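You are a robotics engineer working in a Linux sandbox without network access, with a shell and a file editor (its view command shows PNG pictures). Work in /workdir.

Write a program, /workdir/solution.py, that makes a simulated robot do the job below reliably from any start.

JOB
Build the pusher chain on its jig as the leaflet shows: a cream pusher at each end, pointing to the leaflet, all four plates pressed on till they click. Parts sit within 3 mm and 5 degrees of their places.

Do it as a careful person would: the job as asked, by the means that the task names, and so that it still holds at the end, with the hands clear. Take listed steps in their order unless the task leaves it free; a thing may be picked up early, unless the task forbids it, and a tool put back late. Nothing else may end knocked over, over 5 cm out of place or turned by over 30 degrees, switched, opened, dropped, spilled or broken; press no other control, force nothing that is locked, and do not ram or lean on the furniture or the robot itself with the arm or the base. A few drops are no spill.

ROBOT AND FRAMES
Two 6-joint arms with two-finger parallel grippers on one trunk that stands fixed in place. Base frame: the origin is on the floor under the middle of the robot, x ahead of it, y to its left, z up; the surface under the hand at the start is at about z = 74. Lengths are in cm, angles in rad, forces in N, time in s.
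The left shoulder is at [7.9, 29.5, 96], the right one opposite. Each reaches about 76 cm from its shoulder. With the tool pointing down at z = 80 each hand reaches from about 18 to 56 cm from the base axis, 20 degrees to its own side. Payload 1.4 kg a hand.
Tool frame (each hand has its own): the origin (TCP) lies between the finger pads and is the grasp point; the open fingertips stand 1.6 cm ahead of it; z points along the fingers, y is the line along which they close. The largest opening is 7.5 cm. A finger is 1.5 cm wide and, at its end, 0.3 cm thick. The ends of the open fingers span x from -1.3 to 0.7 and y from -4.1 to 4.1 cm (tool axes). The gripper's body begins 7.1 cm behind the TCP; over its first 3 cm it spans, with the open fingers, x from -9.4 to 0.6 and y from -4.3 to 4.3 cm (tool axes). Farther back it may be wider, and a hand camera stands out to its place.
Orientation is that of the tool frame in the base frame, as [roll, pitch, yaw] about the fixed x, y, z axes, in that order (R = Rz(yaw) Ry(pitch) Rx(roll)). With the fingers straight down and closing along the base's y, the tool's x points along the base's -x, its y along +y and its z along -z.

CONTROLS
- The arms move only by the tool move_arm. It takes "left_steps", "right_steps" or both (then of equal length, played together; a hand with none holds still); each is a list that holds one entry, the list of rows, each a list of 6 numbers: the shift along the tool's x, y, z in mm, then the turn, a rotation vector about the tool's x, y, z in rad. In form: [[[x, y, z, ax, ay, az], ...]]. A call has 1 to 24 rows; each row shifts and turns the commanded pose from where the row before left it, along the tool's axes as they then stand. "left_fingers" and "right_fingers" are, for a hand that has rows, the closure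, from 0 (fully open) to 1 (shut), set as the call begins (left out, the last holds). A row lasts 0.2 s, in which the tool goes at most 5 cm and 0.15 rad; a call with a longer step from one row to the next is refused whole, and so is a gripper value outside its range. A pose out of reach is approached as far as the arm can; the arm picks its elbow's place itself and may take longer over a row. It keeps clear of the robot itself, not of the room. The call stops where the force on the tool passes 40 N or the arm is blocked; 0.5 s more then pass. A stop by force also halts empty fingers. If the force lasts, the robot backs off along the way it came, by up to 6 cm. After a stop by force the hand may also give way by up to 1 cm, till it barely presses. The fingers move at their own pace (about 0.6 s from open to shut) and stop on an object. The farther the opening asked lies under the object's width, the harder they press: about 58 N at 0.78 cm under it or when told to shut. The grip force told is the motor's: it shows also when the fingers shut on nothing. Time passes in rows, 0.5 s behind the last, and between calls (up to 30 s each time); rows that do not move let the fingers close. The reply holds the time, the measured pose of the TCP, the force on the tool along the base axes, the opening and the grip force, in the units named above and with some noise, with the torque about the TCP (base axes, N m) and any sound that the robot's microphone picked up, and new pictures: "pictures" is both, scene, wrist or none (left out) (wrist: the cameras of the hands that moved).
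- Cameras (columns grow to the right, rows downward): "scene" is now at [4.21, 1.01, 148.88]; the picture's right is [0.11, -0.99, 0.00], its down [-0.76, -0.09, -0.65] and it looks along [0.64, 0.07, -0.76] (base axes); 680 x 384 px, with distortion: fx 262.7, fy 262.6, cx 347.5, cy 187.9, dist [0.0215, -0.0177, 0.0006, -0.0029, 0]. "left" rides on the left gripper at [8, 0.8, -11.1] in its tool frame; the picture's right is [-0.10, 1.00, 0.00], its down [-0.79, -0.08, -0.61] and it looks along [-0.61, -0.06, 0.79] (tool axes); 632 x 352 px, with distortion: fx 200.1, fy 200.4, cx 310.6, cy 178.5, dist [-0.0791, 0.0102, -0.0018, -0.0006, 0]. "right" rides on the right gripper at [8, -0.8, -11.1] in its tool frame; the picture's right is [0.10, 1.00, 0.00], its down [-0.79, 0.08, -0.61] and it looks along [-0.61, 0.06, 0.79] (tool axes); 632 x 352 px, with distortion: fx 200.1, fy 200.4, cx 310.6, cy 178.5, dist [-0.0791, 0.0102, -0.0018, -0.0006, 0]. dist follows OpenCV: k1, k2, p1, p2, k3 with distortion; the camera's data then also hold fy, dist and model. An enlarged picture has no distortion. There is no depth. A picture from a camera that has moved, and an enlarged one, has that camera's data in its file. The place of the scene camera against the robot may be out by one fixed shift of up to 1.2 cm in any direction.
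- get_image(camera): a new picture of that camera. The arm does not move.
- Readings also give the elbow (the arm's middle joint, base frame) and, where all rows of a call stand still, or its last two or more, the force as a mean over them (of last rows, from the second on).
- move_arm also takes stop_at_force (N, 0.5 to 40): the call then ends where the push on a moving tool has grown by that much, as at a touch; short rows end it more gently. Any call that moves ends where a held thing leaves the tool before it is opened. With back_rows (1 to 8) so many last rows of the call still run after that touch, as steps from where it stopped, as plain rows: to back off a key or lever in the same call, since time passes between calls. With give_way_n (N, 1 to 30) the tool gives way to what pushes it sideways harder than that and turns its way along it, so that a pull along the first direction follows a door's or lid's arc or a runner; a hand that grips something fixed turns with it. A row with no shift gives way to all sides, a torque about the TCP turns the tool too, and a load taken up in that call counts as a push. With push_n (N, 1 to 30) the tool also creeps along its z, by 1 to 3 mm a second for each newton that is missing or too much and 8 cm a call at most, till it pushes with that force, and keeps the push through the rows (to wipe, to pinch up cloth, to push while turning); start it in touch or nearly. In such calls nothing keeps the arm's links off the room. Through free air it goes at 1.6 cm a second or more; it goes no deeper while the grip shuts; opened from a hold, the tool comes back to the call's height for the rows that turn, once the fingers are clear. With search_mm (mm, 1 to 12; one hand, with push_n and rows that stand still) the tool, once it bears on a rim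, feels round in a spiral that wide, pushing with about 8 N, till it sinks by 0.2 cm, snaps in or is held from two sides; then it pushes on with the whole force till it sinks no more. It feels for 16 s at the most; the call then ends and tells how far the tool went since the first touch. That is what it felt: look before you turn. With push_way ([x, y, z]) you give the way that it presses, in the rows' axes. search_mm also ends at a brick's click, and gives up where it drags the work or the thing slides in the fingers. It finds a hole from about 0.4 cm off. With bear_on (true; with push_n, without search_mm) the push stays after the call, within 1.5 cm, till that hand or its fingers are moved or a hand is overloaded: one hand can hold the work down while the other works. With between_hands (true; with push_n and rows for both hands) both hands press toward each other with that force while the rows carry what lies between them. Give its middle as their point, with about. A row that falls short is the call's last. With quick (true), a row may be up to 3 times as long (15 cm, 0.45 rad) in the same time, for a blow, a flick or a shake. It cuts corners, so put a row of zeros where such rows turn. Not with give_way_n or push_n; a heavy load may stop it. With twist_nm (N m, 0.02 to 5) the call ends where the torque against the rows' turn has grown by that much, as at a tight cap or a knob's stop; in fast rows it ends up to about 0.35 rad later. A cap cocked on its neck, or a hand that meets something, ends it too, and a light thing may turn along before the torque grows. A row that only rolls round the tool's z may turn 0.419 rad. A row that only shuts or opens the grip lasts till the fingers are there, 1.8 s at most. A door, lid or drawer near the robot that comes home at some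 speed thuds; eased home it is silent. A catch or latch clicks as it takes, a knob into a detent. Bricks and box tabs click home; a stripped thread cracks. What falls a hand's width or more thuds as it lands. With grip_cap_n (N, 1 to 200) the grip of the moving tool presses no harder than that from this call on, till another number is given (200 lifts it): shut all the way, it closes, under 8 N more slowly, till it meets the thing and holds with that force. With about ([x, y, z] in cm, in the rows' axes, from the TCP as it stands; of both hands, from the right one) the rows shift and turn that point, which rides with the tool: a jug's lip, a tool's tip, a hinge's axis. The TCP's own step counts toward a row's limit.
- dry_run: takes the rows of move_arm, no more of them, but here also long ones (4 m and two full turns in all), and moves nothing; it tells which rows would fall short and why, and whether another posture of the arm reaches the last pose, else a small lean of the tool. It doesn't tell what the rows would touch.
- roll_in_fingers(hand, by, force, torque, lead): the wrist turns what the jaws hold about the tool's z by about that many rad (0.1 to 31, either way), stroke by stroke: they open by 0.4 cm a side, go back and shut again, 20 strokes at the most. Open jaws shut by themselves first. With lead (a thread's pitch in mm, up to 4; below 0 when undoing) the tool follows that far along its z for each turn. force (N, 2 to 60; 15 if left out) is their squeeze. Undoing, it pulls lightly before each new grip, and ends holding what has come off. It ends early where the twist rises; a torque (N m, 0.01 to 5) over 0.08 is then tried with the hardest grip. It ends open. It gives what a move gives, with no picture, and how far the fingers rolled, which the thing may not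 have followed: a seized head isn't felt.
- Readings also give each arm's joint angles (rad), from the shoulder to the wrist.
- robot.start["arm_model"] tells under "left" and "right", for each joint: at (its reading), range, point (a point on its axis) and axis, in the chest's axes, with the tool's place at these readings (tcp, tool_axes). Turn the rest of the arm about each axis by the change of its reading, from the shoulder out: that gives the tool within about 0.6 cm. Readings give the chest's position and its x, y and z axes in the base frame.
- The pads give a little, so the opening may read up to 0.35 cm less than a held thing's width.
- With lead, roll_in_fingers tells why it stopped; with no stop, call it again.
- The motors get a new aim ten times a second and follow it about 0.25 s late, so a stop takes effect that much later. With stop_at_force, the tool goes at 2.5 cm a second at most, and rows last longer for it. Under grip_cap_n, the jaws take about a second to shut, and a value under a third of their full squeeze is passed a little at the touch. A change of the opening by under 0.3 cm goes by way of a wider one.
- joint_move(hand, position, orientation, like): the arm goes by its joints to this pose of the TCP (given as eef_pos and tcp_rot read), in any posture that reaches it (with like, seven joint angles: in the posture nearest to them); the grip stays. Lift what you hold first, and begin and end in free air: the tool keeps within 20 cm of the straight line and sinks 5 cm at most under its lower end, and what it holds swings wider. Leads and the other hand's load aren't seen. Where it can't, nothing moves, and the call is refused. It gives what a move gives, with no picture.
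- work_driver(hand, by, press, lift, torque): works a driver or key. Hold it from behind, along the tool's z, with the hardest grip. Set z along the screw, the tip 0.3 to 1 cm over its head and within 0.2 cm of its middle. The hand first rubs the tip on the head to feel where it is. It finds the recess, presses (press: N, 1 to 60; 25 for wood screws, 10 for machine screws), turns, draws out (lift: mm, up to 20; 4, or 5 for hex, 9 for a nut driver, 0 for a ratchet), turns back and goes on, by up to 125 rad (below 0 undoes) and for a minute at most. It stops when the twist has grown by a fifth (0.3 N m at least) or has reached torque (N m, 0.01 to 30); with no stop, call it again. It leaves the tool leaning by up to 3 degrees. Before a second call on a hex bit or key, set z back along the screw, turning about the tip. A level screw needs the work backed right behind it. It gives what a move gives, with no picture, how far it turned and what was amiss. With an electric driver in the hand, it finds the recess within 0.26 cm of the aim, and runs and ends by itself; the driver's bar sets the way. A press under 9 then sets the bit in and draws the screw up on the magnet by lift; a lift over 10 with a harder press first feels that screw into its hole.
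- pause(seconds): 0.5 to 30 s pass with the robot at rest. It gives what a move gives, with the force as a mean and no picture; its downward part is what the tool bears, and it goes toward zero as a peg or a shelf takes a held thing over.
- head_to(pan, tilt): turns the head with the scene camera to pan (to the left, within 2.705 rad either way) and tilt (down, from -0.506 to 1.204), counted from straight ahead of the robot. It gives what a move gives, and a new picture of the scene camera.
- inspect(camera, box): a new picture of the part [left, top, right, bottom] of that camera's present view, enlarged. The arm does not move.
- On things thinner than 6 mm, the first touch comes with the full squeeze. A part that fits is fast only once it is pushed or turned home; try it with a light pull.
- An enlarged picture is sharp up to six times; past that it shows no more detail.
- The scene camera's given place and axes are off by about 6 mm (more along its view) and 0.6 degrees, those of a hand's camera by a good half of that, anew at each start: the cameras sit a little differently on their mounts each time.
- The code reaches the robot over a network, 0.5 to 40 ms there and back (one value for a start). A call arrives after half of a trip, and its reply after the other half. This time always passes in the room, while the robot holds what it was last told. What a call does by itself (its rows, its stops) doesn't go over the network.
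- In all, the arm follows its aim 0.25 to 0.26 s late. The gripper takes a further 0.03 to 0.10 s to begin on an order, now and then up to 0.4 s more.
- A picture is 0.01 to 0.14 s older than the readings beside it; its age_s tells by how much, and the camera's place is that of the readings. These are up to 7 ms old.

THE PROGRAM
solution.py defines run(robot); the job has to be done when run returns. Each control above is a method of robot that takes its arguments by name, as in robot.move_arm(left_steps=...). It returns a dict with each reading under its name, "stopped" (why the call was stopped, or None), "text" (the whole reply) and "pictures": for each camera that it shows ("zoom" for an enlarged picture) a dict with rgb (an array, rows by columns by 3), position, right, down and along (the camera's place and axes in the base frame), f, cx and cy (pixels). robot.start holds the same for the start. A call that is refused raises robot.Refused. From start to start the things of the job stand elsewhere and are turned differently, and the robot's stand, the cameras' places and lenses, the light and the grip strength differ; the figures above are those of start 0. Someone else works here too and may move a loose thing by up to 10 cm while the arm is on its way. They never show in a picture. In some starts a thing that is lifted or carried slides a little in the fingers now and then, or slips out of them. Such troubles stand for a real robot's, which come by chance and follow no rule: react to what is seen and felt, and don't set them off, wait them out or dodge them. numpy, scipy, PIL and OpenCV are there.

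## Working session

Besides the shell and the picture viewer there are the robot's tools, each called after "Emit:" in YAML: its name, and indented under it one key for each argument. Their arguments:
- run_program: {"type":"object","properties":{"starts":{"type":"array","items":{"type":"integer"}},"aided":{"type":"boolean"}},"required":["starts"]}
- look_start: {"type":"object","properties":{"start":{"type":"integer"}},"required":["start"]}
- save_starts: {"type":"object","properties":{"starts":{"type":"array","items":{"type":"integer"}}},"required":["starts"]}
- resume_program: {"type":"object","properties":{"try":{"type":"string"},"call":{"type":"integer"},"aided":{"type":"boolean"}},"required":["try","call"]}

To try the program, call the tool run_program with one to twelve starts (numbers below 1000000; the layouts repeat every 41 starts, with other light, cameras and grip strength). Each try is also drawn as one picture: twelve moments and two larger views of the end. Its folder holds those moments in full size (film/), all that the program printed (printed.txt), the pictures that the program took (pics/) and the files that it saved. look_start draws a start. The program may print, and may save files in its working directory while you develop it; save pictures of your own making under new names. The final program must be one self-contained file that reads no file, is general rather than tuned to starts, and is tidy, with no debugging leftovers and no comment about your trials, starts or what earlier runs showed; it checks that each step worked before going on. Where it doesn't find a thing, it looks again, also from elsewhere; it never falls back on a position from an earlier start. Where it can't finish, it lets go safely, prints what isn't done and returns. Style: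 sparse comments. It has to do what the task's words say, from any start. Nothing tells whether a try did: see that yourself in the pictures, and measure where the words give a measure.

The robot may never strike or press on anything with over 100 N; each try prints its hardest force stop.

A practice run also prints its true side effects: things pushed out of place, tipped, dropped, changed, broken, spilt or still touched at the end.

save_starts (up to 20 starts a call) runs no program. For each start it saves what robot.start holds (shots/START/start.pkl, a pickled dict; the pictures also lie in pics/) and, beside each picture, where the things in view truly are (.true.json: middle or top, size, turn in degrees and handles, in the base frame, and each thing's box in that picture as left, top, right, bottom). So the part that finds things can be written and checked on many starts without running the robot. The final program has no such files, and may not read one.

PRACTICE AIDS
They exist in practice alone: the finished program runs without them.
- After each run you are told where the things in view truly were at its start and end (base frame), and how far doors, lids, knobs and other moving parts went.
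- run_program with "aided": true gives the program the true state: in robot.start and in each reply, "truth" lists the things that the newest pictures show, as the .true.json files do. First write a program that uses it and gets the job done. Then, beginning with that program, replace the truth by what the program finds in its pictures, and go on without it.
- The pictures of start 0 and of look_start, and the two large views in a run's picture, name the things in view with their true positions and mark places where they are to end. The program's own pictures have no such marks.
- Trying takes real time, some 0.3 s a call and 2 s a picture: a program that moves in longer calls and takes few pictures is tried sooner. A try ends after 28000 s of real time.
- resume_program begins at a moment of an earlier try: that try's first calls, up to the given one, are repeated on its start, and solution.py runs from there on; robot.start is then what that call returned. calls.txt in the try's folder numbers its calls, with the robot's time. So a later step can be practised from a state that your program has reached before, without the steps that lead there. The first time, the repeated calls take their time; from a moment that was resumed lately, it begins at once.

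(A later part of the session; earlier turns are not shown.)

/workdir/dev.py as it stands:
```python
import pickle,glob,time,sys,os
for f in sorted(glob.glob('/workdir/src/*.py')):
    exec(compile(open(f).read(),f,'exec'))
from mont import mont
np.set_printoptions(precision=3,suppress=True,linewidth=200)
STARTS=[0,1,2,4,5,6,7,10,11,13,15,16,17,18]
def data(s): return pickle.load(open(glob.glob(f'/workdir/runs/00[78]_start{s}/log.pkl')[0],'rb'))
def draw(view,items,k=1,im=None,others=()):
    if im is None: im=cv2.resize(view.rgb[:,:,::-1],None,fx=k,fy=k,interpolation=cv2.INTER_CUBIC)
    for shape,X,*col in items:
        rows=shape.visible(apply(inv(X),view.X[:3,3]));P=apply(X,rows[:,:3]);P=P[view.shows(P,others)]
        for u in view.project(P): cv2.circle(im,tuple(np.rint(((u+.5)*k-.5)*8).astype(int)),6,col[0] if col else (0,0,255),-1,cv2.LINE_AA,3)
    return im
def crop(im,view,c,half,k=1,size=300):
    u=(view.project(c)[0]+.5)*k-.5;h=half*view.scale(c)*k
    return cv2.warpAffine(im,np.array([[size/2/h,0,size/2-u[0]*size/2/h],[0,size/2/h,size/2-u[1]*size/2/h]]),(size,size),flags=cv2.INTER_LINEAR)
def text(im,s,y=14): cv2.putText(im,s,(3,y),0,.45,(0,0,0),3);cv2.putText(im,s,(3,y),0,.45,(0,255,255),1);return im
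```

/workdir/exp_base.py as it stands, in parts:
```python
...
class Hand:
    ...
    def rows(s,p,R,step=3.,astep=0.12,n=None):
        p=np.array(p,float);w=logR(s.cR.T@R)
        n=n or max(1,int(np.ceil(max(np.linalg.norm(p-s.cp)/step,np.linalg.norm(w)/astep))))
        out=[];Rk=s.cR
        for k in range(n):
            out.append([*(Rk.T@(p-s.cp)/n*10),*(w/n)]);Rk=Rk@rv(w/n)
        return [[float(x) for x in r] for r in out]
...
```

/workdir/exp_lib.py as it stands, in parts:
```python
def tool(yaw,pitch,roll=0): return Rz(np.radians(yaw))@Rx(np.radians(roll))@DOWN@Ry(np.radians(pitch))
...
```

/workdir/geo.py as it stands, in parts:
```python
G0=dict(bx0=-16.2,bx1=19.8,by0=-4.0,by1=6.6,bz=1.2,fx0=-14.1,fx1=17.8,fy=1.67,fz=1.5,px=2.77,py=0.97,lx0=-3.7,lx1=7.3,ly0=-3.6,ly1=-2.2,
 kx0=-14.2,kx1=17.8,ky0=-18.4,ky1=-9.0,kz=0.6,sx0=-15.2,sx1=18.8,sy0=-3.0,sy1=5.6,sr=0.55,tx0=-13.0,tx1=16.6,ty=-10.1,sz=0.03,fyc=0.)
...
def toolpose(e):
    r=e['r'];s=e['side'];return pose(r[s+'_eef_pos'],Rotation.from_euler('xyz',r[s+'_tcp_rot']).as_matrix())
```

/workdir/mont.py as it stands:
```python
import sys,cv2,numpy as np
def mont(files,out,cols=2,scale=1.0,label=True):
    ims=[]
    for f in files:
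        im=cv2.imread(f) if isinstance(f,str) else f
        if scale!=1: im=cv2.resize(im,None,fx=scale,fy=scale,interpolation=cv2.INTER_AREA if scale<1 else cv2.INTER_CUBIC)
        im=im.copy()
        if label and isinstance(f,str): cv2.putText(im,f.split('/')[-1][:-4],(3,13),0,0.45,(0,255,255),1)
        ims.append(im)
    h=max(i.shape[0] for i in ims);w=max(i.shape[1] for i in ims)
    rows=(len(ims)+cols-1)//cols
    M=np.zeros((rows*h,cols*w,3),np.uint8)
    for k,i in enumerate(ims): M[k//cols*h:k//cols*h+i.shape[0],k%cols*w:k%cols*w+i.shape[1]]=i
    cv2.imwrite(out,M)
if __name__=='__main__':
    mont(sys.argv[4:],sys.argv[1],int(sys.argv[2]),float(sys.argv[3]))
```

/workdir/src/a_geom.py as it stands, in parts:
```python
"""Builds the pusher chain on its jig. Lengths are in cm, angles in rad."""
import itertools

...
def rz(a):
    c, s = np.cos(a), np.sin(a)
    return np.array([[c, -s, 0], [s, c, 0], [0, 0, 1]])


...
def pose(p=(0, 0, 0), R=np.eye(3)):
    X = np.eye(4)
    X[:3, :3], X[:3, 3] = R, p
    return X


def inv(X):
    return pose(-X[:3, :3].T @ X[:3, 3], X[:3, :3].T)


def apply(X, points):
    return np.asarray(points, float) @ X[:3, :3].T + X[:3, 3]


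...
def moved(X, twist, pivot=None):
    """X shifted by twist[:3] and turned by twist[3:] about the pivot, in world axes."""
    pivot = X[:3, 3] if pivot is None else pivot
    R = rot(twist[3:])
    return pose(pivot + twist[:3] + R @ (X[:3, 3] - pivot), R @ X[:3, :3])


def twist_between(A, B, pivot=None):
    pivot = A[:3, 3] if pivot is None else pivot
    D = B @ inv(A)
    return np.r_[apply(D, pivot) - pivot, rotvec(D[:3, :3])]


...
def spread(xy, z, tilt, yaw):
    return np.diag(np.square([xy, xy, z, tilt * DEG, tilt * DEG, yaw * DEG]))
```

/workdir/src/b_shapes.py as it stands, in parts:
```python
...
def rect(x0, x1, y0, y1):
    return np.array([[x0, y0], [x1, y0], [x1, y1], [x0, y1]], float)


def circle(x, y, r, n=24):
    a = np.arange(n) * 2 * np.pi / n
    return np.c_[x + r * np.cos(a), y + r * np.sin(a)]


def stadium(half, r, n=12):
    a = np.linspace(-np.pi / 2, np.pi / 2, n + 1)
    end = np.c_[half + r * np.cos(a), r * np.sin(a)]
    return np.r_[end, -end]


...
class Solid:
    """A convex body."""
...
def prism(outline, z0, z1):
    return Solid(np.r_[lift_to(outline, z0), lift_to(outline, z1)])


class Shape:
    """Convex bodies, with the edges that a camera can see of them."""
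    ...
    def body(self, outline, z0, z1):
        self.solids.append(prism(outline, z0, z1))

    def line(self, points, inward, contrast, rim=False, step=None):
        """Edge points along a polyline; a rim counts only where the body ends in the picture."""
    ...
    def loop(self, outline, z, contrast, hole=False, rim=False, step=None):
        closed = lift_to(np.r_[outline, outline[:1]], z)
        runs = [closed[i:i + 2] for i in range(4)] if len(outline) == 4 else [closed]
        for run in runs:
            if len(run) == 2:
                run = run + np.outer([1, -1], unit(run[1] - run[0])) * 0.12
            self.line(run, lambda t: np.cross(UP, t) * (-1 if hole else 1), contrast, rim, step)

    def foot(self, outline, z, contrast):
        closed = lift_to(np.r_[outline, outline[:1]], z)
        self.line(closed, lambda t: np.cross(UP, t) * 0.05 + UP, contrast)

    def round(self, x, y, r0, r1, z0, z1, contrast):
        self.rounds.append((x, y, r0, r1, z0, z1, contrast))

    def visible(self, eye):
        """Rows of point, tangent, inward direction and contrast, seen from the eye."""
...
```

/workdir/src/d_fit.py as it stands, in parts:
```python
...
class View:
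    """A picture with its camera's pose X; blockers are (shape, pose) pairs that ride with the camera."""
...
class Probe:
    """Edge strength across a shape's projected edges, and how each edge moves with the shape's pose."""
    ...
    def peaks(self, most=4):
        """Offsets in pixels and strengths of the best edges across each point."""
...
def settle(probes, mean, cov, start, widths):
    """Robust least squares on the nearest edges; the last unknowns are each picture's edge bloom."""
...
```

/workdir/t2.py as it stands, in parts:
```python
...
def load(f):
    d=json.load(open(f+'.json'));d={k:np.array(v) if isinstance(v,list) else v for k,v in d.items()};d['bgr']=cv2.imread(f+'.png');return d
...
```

View /workdir/tmp/a.png

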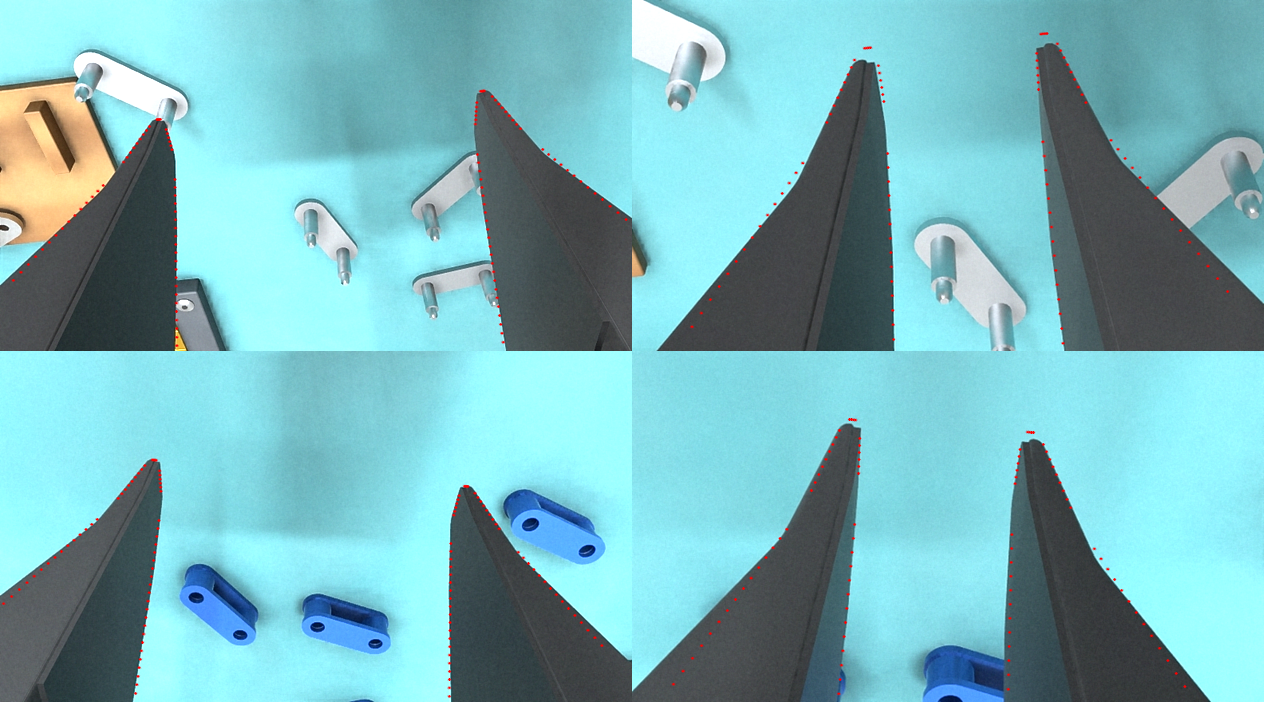

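```bash
cd /workdir; cat > bundle.py <<'E'
from scipy.spatial import cKDTree
def bundle(g,free,groups,iters=4,gs=0.15,verbose=True):
    # groups: dict(X0,X,cov,pivot,obs=[(build(g),view,others)])
    g=dict(g);g0=dict(g)
    for it in range(iters):
        H=np.eye(len(free))/gs**2;b=H@np.array([g0[k]-g[k] for k in free]);cache={};sup=[];back=[]
        def shape(build,k=None):
            if (build,k) not in cache: cache[build,k]=build(g if k is None else {**g,k:g[k]+1e-3})
            return cache[build,k]
        for G in groups:
            X=G['X'];piv=G.get('pivot',X[:3,3]);PJ=[];probes=[]
            for build,V,others in G['obs']:
                p=Probe(V,shape(build),X,piv,G.get('reach',6),others)
                if p.count<8:continue
                eye=apply(inv(X),V.X[:3,3]);cols=[]
                for k in free:
                    r2=shape(build,k).visible(eye)[:,:3];d,i=cKDTree(r2).query(p.rows[:,:3]);dv=(r2[i]-p.rows[:,:3])/1e-3;dv[d>1e-2]=0
                    cols.append(((dv@X[:3,:3].T)*p.J[:,:3]).sum(1))
                PJ.append(np.array(cols).T);probes.append(p)
            if not probes:continue
            mean=twist_between(X,G['X0'],piv)
            x,info,support=settle(probes,mean,G['cov'],np.zeros(6),(2,1.5,1,.8,.6) if it else (3,3,2,2))
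            n=len(probes);J=np.concatenate([np.c_[p.J,np.tile(np.eye(n)[i],(p.count,1))] for i,p in enumerate(probes)]);K=np.concatenate(PJ)
            off,w=(np.concatenate(a) for a in zip(*(p.peaks() for p in probes)))
            wd=[3,2,1.5,1,1,.8,.8,.8,.8][it];miss=off-(J[:,:6]@x)[:,None];pull=w**2*np.exp(-.5*(miss/wd)**2);tot=pull.sum(1)+1e-9;W=tot/(tot+.15);r=(pull*off).sum(1)/tot
            Pr=np.eye(6+n)/.3**2;Pr[:6,:6]=np.linalg.inv(G['cov']);A=J.T@(J*W[:,None])+Pr;B=J.T@(K*W[:,None]);a=J.T@(W*r)+Pr@np.r_[mean,np.zeros(n)]
            H+=K.T@(K*W[:,None])-B.T@np.linalg.solve(A,B);b+=K.T@(W*r)-B.T@np.linalg.solve(A,a);sup.append(support.mean());back.append((G,A,B,a,piv))
        d=np.linalg.solve(H,b);bl=[]
        for k,v in zip(free,d):g[k]+=v
        for G,A,B,a,piv in back:
            x=np.linalg.solve(A,a-B@d);G['X']=moved(G['X'],x[:6],piv);bl+=list(x[6:])
        if verbose:print(it,'support',np.mean(sup).round(3),'step',np.abs(d).max().round(4),'bloom',np.mean(bl).round(2),np.std(bl).round(2))
    sd=np.sqrt(np.diag(np.linalg.inv(H)))
    print({k:round(float(g[k]),3) for k in g});print('sd',{k:round(float(s),3) for k,s in zip(free,sd)})
    return g
E
cat >> geo.py <<'E'
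F0=dict(x1=0.62,x0=-0.55,tz=1.55,t0=0.22,t1=0.52,z1=-0.5,t2=2.6,slope=1.0,div=0.035,cx=0.5,cz=1.5,g0=0.0,d0=0.0)
def fingers(g,gap):
    g=type('G',(),g);S=Shape(0.15)
    for s in(1,-1):
        inner=lambda z:s*(gap/2+g.g0+g.div*(g.tz-z))
        out=lambda z,t:s*(gap/2+g.g0+t)
        back=lambda z:g.x0-g.slope*(g.tz-z)
        A=np.array([g.x1,out(g.tz,g.t0),1.6]);B=np.array([g.x1,out(0,g.t1),g.z1]);C=np.array([g.x1,out(0,g.t2),-6])
        lerp=lambda a,b,u,v:[a+(b-a)*u,a+(b-a)*v]
        S.line(lerp(A,B,.15,.85),lambda t:t*0+[0,-s,0],DARK);S.line(lerp(B,C,.08,.5),lambda t:t*0+[0,-s,0],DARK)
        D=np.array([g.x0,inner(g.tz),g.tz]);E=np.array([back(-2),inner(-2),-2]);F=np.array([g.x1,inner(g.tz),g.tz])
        S.line(lerp(D,E,.08,1),lambda t:t*0+[0,s,0],DARK)
        S.line(lerp(D,F,.2,.7),lambda t:t*0+[0,s,0],DARK,step=.12)
        S.line([[g.cx,out(0,.11),g.cz],[g.cx,out(0,.16),g.cz]],lambda t:t*0+[-1,0,-1],DARK,step=.01)
    return S
MOUNT={s:pose([8.04,k*.82,-11.1],Rotation.from_matrix([[-.0972*k,-.788,-.608],[.995,-.0775*k,-.0585*k],[0,-.611,.792]]).as_matrix()) for s,k in(('left',1),('right',-1))}
E
cat > t6.py <<'E'
exec(open('dev.py').read());exec(open('geo.py').read());exec(open('bundle.py').read())
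groups=[]
for s in STARTS:
    D=data(s)
    for side in('left','right'):
        obs=[]
        for e in D['log']:
            if e['tag']=='finger' and e['side']==side:
                V=View(e['zoom'],MOUNT[side]);gap=7.5 if not obs else 2.25
                obs.append((lambda g,gap=gap:fingers(g,gap),V,()))
        cov=spread(.35,.35,.35,.35)
        f=fit(obs[0][0](F0),np.eye(4),[obs[0][1]],cov,pivot=V.X[:3,3])
        groups.append(dict(X0=np.eye(4),X=f.X,cov=cov,pivot=V.X[:3,3],obs=obs,reach=14,s=s,side=side))
g=bundle(F0,['x1','x0','tz','t0','t1','t2','div','cx','cz','z1'],groups,8)
T=np.array([twist_between(np.eye(4),G['X'],G['pivot']) for G in groups]);print(T.mean(0),T.std(0));print(T[0::2].mean(0),T[1::2].mean(0))
ims=[]
for G in groups[4:6]:
    for b,V,_ in G['obs']:
        V.rgb=cv2.convertScaleAbs(V.rgb,alpha=1.6);ims.append(draw(V,[(b(g),G['X'])]))
mont(ims,'tmp/a.png',2)
E
python3 t6.py
```

```text
0 support 0.437 step 0.4639 bloom 0.49 0.68
1 support 0.714 step 0.1759 bloom 0.43 0.72
2 support 0.745 step 0.042 bloom 0.36 0.61
3 support 0.752 step 0.0665 bloom 0.2 0.41
4 support 0.768 step 0.0269 bloom 0.17 0.34
5 support 0.777 step 0.0389 bloom 0.12 0.26
6 support 0.775 step 0.0181 bloom 0.1 0.24
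7 support 0.772 step 0.0064 bloom 0.1 0.24
{'x1': 0.679, 'x0': -0.621, 'tz': 1.699, 't0': 0.283, 't1': 0.74, 'z1': -1.043, 't2': 2.785, 'slope': 1.0, 'div': 0.063, 'cx': 0.716, 'cz': 1.646, 'g0': 0.0, 'd0': 0.0}
sd {'x1': 0.053, 'x0': 0.054, 'tz': 0.024, 't0': 0.005, 't1': 0.004, 't2': 0.011, 'div': 0.001, 'cx': 0.068, 'cz': 0.085, 'z1': 0.014}
[ 0.04   0.036 -0.028  0.    -0.005  0.001] [0.331 0.165 0.352 0.003 0.004 0.004]
[-0.023  0.12  -0.054  0.002 -0.005  0.003] [ 0.102 -0.048 -0.001 -0.001 -0.006 -0.001]
```

View /workdir/tmp/a.png

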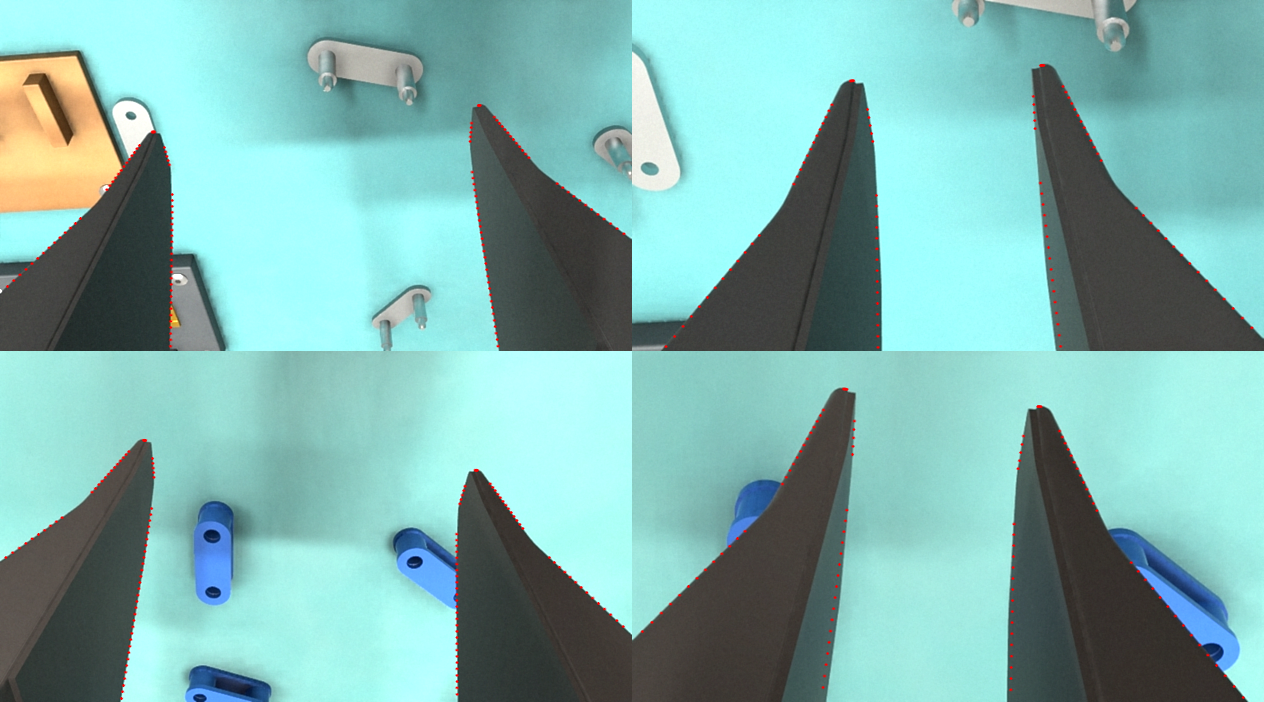

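```bash
cd /workdir; python3 - <<'E'
s=open('geo.py').read()
s=s.replace("F0=dict(x1=0.62,x0=-0.55,tz=1.55,t0=0.22,t1=0.52,z1=-0.5,t2=2.6,slope=1.0,div=0.035,cx=0.5,cz=1.5,g0=0.0,d0=0.0)","F0=dict(x1=0.65,x0=-0.6,tz=1.6,t0=0.28,t1=0.74,z1=-1.04,t2=2.78,slope=1.0,div=0.05,cx=0.68,cz=1.58,g0=0.0,d0=0.0,ex=-0.6,fz=1.6)")
s=s.replace("D=np.array([g.x0,inner(g.tz),g.tz]);E=np.array([back(-2),inner(-2),-2]);F=np.array([g.x1,inner(g.tz),g.tz])","D=np.array([g.x0,inner(g.tz)+s*g.d0,g.tz]);E=np.array([back(-2),inner(-2),-2]);F=np.array([g.x1,inner(g.tz),g.fz]);D2=np.array([-.6,inner(g.tz),g.tz])")
s=s.replace("S.line(lerp(D,F,.2,.7)","S.line(lerp(D2,F,.2,.8)")
open('geo.py','w').write(s)
s=open('t6.py').read()
s=s.replace("['x1','x0','tz','t0','t1','t2','div','cx','cz','z1'],groups,8)","['x1','x0','t0','t1','t2','div','cx','cz','z1','slope','d0','fz','g0'],groups,9)")
open('t6.py','w').write(s)
E
python3 t6.py
```

```text
0 support 0.656 step 0.2123 bloom -0.01 0.3
1 support 0.802 step 0.2547 bloom -0.01 0.36
2 support 0.79 step 0.0383 bloom -0.04 0.5
3 support 0.791 step 0.0849 bloom -0.03 0.43
4 support 0.796 step 0.0409 bloom -0.05 0.44
5 support 0.795 step 0.0132 bloom -0.04 0.36
6 support 0.793 step 0.0073 bloom -0.04 0.36
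7 support 0.793 step 0.0101 bloom -0.04 0.36
8 support 0.793 step 0.027 bloom -0.04 0.36
{'x1': 0.697, 'x0': -0.488, 'tz': 1.6, 't0': 0.265, 't1': 0.751, 'z1': -1.175, 't2': 2.754, 'slope': 0.82, 'div': 0.018, 'cx': 0.585, 'cz': 1.77, 'g0': -0.008, 'd0': -0.023, 'ex': -0.6, 'fz': 1.6}
sd {'x1': 0.053, 'x0': 0.056, 't0': 0.005, 't1': 0.004, 't2': 0.011, 'div': 0.001, 'cx': 0.072, 'cz': 0.096, 'z1': 0.019, 'slope': 0.008, 'd0': 0.002, 'fz': 0.026, 'g0': 0.002}
[ 0.012  0.038  0.049  0.    -0.002  0.001] [0.337 0.156 0.347 0.003 0.006 0.004]
[-0.058  0.087  0.021 -0.    -0.001  0.001] [ 0.082 -0.011  0.077  0.001 -0.004  0.001]
```

```bash
cd /workdir; cat > src/c_gripper.py <<'E'
TIP = 1.6
TIP_FRONT, TIP_BACK = 0.69, -0.49


def finger_section(z, gap):
    """Inner and outer y and the back edge's x of a finger at z along the tool."""
    outer = np.interp(-z, [-TIP, 1.17, 6.0], [0.265, 0.75, 2.75])
    return gap / 2 + 0.018 * (TIP - z), gap / 2 + outer, TIP_BACK - 0.82 * (TIP - z)


@functools.cache
def gripper(gap):
    """The gripper in its tool frame, with the finger edges that its own camera sees."""
    shape = Shape(0.15)
    for s in (1, -1):
        def corner(z, outer, back):
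            section = finger_section(z, gap)
            return np.array([section[2] if back else TIP_FRONT, s * section[outer], z])

        for ends in ((TIP, -1.17), (-1.17, -6.0), (-6.0, -7.5)):
            shape.solids.append(Solid([corner(*key) for key in itertools.product(ends, (0, 1), (0, 1))]))
        pad = np.array([0, -0.02 * s, 0])
        for a, b, inward in ((corner(1.2, 1, 0), corner(-0.75, 1, 0), (0, -s, 0)),
                             (corner(-1.55, 1, 0), corner(-3.6, 1, 0), (0, -s, 0)),
                             (corner(1.3, 0, 1) + pad, corner(-2, 0, 1), (0, s, 0)),
                             (corner(TIP, 0, 1) + (0.2, 0, 0), corner(TIP, 0, 0) - (0.25, 0, 0), (0, s, 0))):
            shape.line([a, b], lambda t: 0 * t + inward, DARK)
        end = [[TIP_FRONT, s * (gap / 2 + y), TIP] for y in (0.1, 0.16)]
        shape.line(end, lambda t: 0 * t + (-1, 0, -1), DARK, step=0.01)
    shape.solids.append(prism(rect(-9.4, 0.8, -4.4, 4.4), -15, -7.1))
    return shape


def own_fingers(gap):
    """The gripper's edges alone, so that no finger hides them."""
    shape = Shape(0.15)
    shape.edges = gripper(gap).edges
    return shape


E
sed -i 's/^import itertools/import functools\nimport itertools/' src/a_geom.py
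cat >> geo.py <<'E'
def fixture(g):
    g=type('G',(),g);S=Shape(0.5)
    base=rect(g.bx0,g.bx1,g.by0,g.by1);S.body(base,0,g.bz);S.loop(base,g.bz,NEUTRAL,rim=True,step=1.)
    S.body(rect(-13.2,16.8,4.8,5.8),1.2,3.6)
    xs=[g.fx0]+[c+s*g.px for c in (-10.8,-3.6,3.6,10.8) for s in(-1,1)]+[g.fx1]
    for a,b in zip(xs[::2],xs[1::2]):S.body(rect(a,b,-g.py,g.py),g.bz,g.fz)
    for s in(-1,1):S.body(rect(g.fx0,g.fx1,*sorted((s*g.py,s*g.fy))),g.bz,g.fz)
    S.loop(rect(g.fx0,g.fx1,-g.fy,g.fy),g.fz,WARM,rim=True)
    for c in (-10.8,-3.6,3.6,10.8):S.loop(rect(c-g.px,c+g.px,-g.py,g.py),g.fz,WARM,hole=True,rim=True,step=.3)
    S.loop(rect(g.lx0,g.lx1,g.ly0,g.ly1),g.bz+g.lz,BRIGHT,step=.4)
    k=rect(g.kx0,g.kx1,g.ky0,g.ky1);S.body(k,0,g.kz);S.loop(k,g.kz,WARM,rim=True,step=.6)
    S.foot(k,0,WARM)
    S.body(circle(16.2,0,.35,10),1.5,4)
    for x in (g.sx0,g.sx1):
        for y in (g.sy0,g.sy1):S.loop(circle(x,y,g.sr),g.bz+g.sz,BRIGHT,step=.3)
    for x in (g.tx0,g.tx1):S.loop(circle(x,g.ty,g.sr),g.kz+g.sz,ANY,step=.3)
    return S
G0['lz']=0.
def handview(e,key='pic'):
    V=View(e[key]);gap=round(e['r'][e['side']+'_finger_gap'],1);V.blockers=[(gripper(gap),inv(MOUNT[e['side']]))];return V
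E
cat > t7.py <<'E'
exec(open('dev.py').read());exec(open('geo.py').read());exec(open('bundle.py').read())
J=pickle.load(open('jigs.pkl','rb'));S=fixture(G0);groups=[]
def flat(X):return pose([X[0,3],X[1,3],74],rz(-np.pi/2))
for s in [0,1,4,10,16]:
    D=data(s);X=flat(J[s]);sc=[]
    groups.append(dict(X0=J[s],X=J[s],cov=spread(1,1,1,1),obs=[(fixture,View(t),()) for t in D['tiles'][:4]]))
    for e in D['log']+(pickle.load(open('runs/006_start0/log.pkl','rb')) if s==0 else []):
        if e['tag'] in('cal','jigL','jigR','pusher','plate','inner','pin') or 'plate' in e['tag']:
            V=handview(e);piv=toolpose(e)[:3,3];cov=spread(1.,1.,3,3)
            f=fit(S,X,[V],cov,pivot=piv,rounds=3);sc.append(f.score)
            if f.score>.6:
                obs=[(fixture,V,())]
                if 'zoom' in e:obs.append((fixture,handview(e,'zoom'),()))
                groups.append(dict(X0=X,X=f.X,cov=cov,pivot=piv,obs=obs))
    print(s,np.round(sc,2))
g=bundle(G0,[k for k in G0 if k not in('fyc','bz')],groups,5)
E
time python3 t7.py
```

```text
0 [0.82 0.85 0.9  0.83 0.89 0.82 0.91 0.89 0.84 0.85 0.81 0.85 0.84 0.89 0.77 0.82 0.68 0.81 0.86 0.81 0.87 0.86 0.82 0.82 0.81 0.81 0.89 0.9  0.86 0.73 0.83 0.87 0.84 0.68 0.79 0.84 0.9  0.86 0.82
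 0.8  0.85 0.89 0.86 0.83 0.83 0.86 0.86 0.83 0.87 0.79 0.85 0.9  0.88 0.85 0.85 0.78 0.84 0.85 0.84 0.9  0.71 0.87 0.91 0.87 0.9  0.81 0.85 0.86 0.86 0.81 0.89 0.84 0.72 0.72 0.9  0.82 0.81 0.88
 0.78 0.87 0.9  0.77 0.85 0.85 0.62 0.84 0.73 0.83]
1 [0.73 0.82 0.85 0.83 0.75 0.86 0.84 0.84 0.77 0.82 0.76 0.76 0.74 0.75 0.9  0.88 0.81 0.75 0.71 0.79 0.81 0.78 0.73 0.72 0.66 0.79 0.68 0.64]
4 [0.85 0.88 0.79 0.86 0.87 0.86 0.87 0.84 0.85 0.86 0.8  0.83 0.86 0.83 0.87 0.83 0.85 0.79 0.85 0.85 0.84 0.84 0.87 0.89 0.9  0.91 0.88 0.89]
10 [0.81 0.86 0.84 0.78 0.85 0.75 0.73 0.79 0.8  0.84 0.81 0.82 0.8  0.84 0.8  0.89 0.74 0.78 0.79 0.89 0.67 0.76 0.64 0.71 0.81 0.82 0.79 0.81]
16 [0.75 0.79 0.85 0.84 0.8  0.84 0.79 0.81 0.78 0.78 0.7  0.87 0.7  0.68 0.89 0.87 0.8  0.71 0.8  0.81 0.81 0.79 0.75 0.74 0.65 0.82 0.8  0.84]
0 support 0.798 step 0.2056 bloom -0.3 0.3
1 support 0.84 step 0.0317 bloom -0.2 0.26
2 support 0.843 step 0.0187 bloom -0.14 0.21
3 support 0.846 step 0.0133 bloom -0.07 0.18
4 support 0.847 step 0.0046 bloom -0.06 0.18
{'bx0': -16.249, 'bx1': 19.846, 'by0': -4.182, 'by1': 6.645, 'bz': 1.2, 'fx0': -14.258, 'fx1': 17.85, 'fy': 1.743, 'fz': 1.455, 'px': 2.743, 'py': 0.931, 'lx0': -3.779, 'lx1': 7.374, 'ly0': -3.775, 'ly1': -2.21, 'kx0': -14.229, 'kx1': 17.828, 'ky0': -18.542, 'ky1': -9.064, 'kz': 0.557, 'sx0': -15.275, 'sx1': 18.876, 'sy0': -3.192, 'sy1': 5.713, 'sr': 0.55, 'tx0': -13.084, 'tx1': 16.651, 'ty': -10.233, 'sz': 0.061, 'fyc': 0.0, 'lz': 0.036}
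sd {'bx0': 0.008, 'bx1': 0.009, 'by0': 0.006, 'by1': 0.009, 'fx0': 0.007, 'fx1': 0.008, 'fy': 0.004, 'fz': 0.005, 'px': 0.003, 'py': 0.004, 'lx0': 0.006, 'lx1': 0.007, 'ly0': 0.005, 'ly1': 0.005, 'kx0': 0.006, 'kx1': 0.008, 'ky0': 0.008, 'ky1': 0.006, 'kz': 0.006, 'sx0': 0.007, 'sx1': 0.008, 'sy0': 0.006, 'sy1': 0.008, 'sr': 0.15, 'tx0': 0.006, 'tx1': 0.008, 'ty': 0.007, 'sz': 0.004, 'lz': 0.006}
real	2m1.287s
user	2m9.396s
sys	0m1.492s
```

```bash
cd /workdir; cat >> geo.py <<'E'
P0=dict(r=.9,half=1.8,hr=.25,t=.3,pr=.35,sh=2.15,tr=.24,tz=2.5,er=.12,ez=2.8,ih=.39,iz=1.8,ir=.9,rr=.8,bw=.5,b0=-.5,b1=6.5,bz=1.3,vr=.3,v0=0.,v1=2.0,tw=.6,t1=2.8)
def plate(g,S=None):
    g=type('G',(),g);S=S or Shape(0.15);o=stadium(g.half,g.r);S.body(stadium(g.half,g.r,6),0,g.t);S.loop(o,g.t,ANY)
    for x in(-1.8,1.8):S.loop(circle(x,0,g.hr),g.t,ANY,hole=True,step=.1)
    return S
def pin(S,g,x,z=0):
    S.body(circle(x,0,g.pr,12),z+.3,z+g.sh);S.body(circle(x,0,g.tr,10),z+g.sh,z+g.tz+.1)
    S.round(x,0,g.pr,g.pr,z+.4,z+g.sh-.05,ANY);S.round(x,0,g.tr,g.tr,z+g.sh+.03,z+g.tz,ANY);S.round(x,0,g.tr,g.er,z+g.tz,z+g.ez,ANY)
    S.loop(circle(x,0,g.pr),z+g.sh,ANY,step=.12);S.loop(circle(x,0,g.er),z+g.ez,ANY,step=.09);S.loop(circle(x,0,g.pr+.003),z+.3,ANY,step=.12)
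def pinlink(g):
    g=type('G',(),g);S=Shape(0.15);S.body(stadium(g.half,g.r,6),0,g.t);S.loop(stadium(g.half,g.r),g.t,ANY)
    for x in(-1.8,1.8):pin(S,g,x)
    return S
def inner(g):
    g=type('G',(),g);S=Shape(0.15);o=stadium(g.half,g.ir)
    S.body(stadium(g.half,g.ir,6),0,.3);S.body(stadium(g.half,g.ir,6),g.iz-.3,g.iz);S.loop(o,g.iz,ANY);S.foot(o,0,BLUE)
    for x in(-1.8,1.8):
        S.loop(circle(x,0,g.ih),g.iz,BRIGHT,hole=True,step=.1);S.body(circle(x,0,g.rr,12),.3,g.iz-.3);S.round(x,0,g.rr,g.rr,.35,g.iz-.35,BLUE)
    return S
def pusher(g):
    S=plate(g);g=type('G',(),g);b=rect(-g.bw,g.bw,g.b0,g.b1);S.body(b,.3,g.bz);S.loop(b,g.bz,BRIGHT,step=.2);S.body(rect(-g.tw,g.tw,.5,g.t1),0,.3)
    for y in(g.v0,g.v1):S.loop(circle(0,y,g.vr),g.bz,ANY,step=.12)
    return S
BUILD={'pin link':pinlink,'inner link':inner,'plain plate':plate,'pusher plate':pusher}
def truepose(t):
    off={'pin link':[0,0,1.4],'inner link':[0,0,.9],'plain plate':[0,0,.15],'pusher plate':[0,2.8,.65]}[t['name']];R=rz(t['yaw']*DEG)
    return pose(np.array(t['centre'])-R@off,R)
E
cat > t8.py <<'E'
exec(open('dev.py').read());exec(open('geo.py').read());exec(open('bundle.py').read())
groups=[];SH={k:b(P0) for k,b in BUILD.items()};sc={k:[] for k in SH}
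for s in STARTS:
    D=data(s)
    for e in D['log']:
        if 'truth' in e and e['truth']['tilt']<8:
            t=e['truth'];V=handview(e,'zoom');X=truepose(t);cov=spread(.8,.8,4,4);n=t['name']
            f=max((fit(SH[n],X,[V],cov,rounds=3) for k in range(2)),key=lambda f:f.score);sc[n].append(f.score)
            if f.score>.6:groups.append(dict(X0=X,X=f.X,cov=cov,obs=[(BUILD[n],V,())],n=n))
for n in sc:print(n,np.sort(sc[n]).round(2))
g=bundle(P0,[k for k in P0 if k not in('t','tw','t1')],groups,6)
ims=[]
for n in SH:
    for G in [G for G in groups if G['n']==n][2::3][:3]:
        b,V,_=G['obs'][0];ims.append(crop(draw(V,[(b(g),G['X'])],2),V,apply(G['X'],[0,2*(n=='pusher plate'),.8]),4.6 if n=='pusher plate' else 3.2,2,430))
mont(ims,'tmp/a.png',3)
E
time python3 t8.py
```

```text
pin link [0.02 0.03 0.06 0.15 0.19 0.27 0.27 0.36 0.58 0.58 0.6  0.6  0.61 0.62 0.63 0.64 0.64 0.64 0.64 0.64 0.64 0.64 0.64 0.64 0.64 0.65 0.65 0.65 0.65 0.65 0.65 0.65 0.65 0.65 0.65 0.66 0.66 0.66 0.66
 0.66 0.66 0.67 0.67 0.67 0.67 0.68 0.68 0.68 0.68 0.68 0.69 0.69 0.69 0.72 0.73 0.73]
inner link [0.3  0.63 0.75 0.75 0.77 0.77 0.77 0.78 0.78 0.78 0.78 0.78 0.79 0.79 0.79 0.79 0.8  0.8  0.81 0.81 0.81 0.81 0.81 0.81 0.81 0.81 0.82 0.82 0.82 0.82 0.83 0.83 0.83 0.83 0.83 0.83 0.83 0.84 0.84
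 0.84 0.84 0.84 0.85 0.85 0.85 0.85 0.85 0.87 0.88 0.88 0.89 0.89 0.9  0.92]
plain plate [0.15 0.24 0.37 0.44 0.47 0.6  0.91 0.96 0.96 0.96 0.97 0.97 0.98 0.98 0.98 0.98 0.98 0.98 0.98 0.99 0.99 0.99 0.99 0.99 0.99 0.99 1.   1.  ]
pusher plate [0.37 0.41 0.43 0.45 0.46 0.46 0.47 0.47 0.48 0.48 0.5  0.5  0.51 0.51 0.52 0.55 0.55 0.55 0.55 0.55 0.55 0.55 0.56 0.56 0.56 0.57 0.57 0.58 0.58 0.59 0.63 0.63]
0 support 0.757 step 0.2483 bloom 0.0 0.13
1 support 0.825 step 0.2483 bloom 0.02 0.11
2 support 0.837 step 0.1005 bloom -0.02 0.1
3 support 0.851 step 0.0663 bloom -0.03 0.1
4 support 0.845 step 0.0657 bloom -0.03 0.1
5 support 0.854 step 0.0773 bloom -0.02 0.09
{'r': 0.899, 'half': 1.799, 'hr': 0.252, 't': 0.3, 'pr': 0.391, 'sh': 2.15, 'tr': 0.248, 'tz': 2.392, 'er': 0.133, 'ez': 2.814, 'ih': 0.405, 'iz': 1.777, 'ir': 0.897, 'rr': 0.881, 'bw': 0.565, 'b0': -0.618, 'b1': 6.423, 'bz': 1.436, 'vr': 0.192, 'v0': 0.002, 'v1': 2.065, 'tw': 0.6, 't1': 2.8}
sd {'r': 0.002, 'half': 0.001, 'hr': 0.002, 'pr': 0.001, 'sh': 0.009, 'tr': 0.002, 'tz': 0.052, 'er': 0.002, 'ez': 0.011, 'ih': 0.001, 'iz': 0.009, 'ir': 0.002, 'rr': 0.002, 'bw': 0.005, 'b0': 0.021, 'b1': 0.042, 'bz': 0.106, 'vr': 0.005, 'v0': 0.023, 'v1': 0.026}
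real	0m40.056s
user	0m46.717s
sys	0m0.809s
```

View /workdir/tmp/a.png

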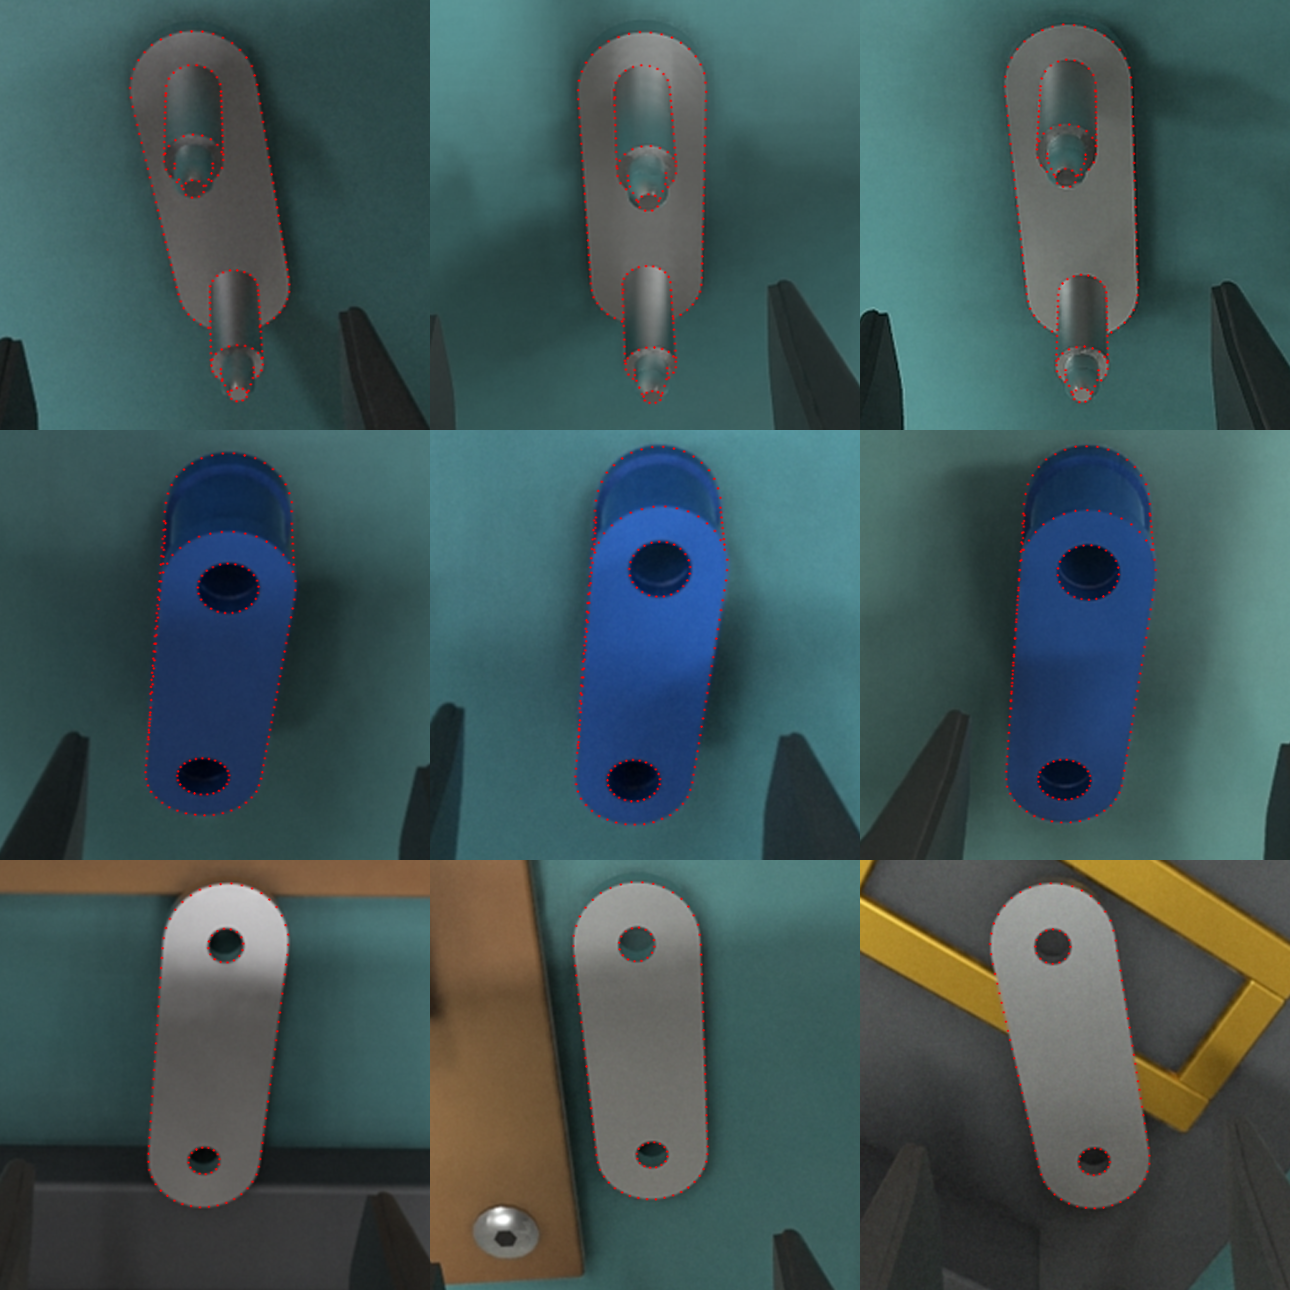

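```bash
cd /workdir; cat >> geo.py <<'E'
P0.update(pr=.39,tr=.248,tz=2.42,er=.133,ez=2.81,ih=.405,iz=1.79,rr=.86,bw=.56,b0=-.58,b1=6.5,bz=1.3,vr=.3)
E
cat > t9.py <<'E'
exec(open('dev.py').read());exec(open('geo.py').read());exec(open('bundle.py').read())
groups=[];S=pusher(P0)
for s in STARTS:
    D=data(s)
    for e in D['log']+(pickle.load(open('runs/006_start0/log.pkl','rb'))[6:9] if s==0 else []):
        if e['tag']=='pusher':e['truth']=[t for t in D['truth'] if t['name']=='pusher plate'][0]
        if 'truth' in e and e['truth']['tilt']<8 and e['truth']['name']=='pusher plate':
            t=e['truth'];V=handview(e,'zoom');X=truepose(t);cov=spread(.8,.8,4,4)
            f=max((fit(S,X,[V],cov,rounds=3) for k in range(2)),key=lambda f:f.score)
            if f.score>.45:groups.append(dict(X0=X,X=f.X,cov=cov,obs=[(pusher,V,())],reach=10))
g=bundle(P0,'bw b0 b1 bz vr v0 v1'.split(),groups,9,gs=.5)
ims=[]
for G in groups[::4][:6]:
    b,V,_=G['obs'][0];ims.append(crop(draw(V,[(b(g),G['X'])],2),V,apply(G['X'],[0,2,.8]),4.8,2,430))
mont(ims,'tmp/a.png',3)
E
time python3 t9.py
```

```text
0 support 0.576 step 0.0715 bloom 0.14 0.25
1 support 0.746 step 0.033 bloom 0.0 0.17
2 support 0.757 step 0.0492 bloom -0.05 0.16
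3 support 0.781 step 0.0526 bloom -0.05 0.15
4 support 0.811 step 0.0223 bloom -0.05 0.16
5 support 0.82 step 0.0032 bloom -0.05 0.15
6 support 0.821 step 0.0011 bloom -0.05 0.15
7 support 0.821 step 0.0006 bloom -0.05 0.15
8 support 0.821 step 0.0005 bloom -0.05 0.15
{'r': 0.9, 'half': 1.8, 'hr': 0.25, 't': 0.3, 'pr': 0.39, 'sh': 2.15, 'tr': 0.248, 'tz': 2.42, 'er': 0.133, 'ez': 2.81, 'ih': 0.405, 'iz': 1.79, 'ir': 0.9, 'rr': 0.86, 'bw': 0.601, 'b0': -0.702, 'b1': 6.511, 'bz': 1.28, 'vr': 0.301, 'v0': 0.097, 'v1': 2.209, 'tw': 0.6, 't1': 2.8}
sd {'bw': 0.001, 'b0': 0.003, 'b1': 0.006, 'bz': 0.004, 'vr': 0.001, 'v0': 0.003, 'v1': 0.003}
real	0m7.935s
user	0m9.507s
sys	0m0.465s
```

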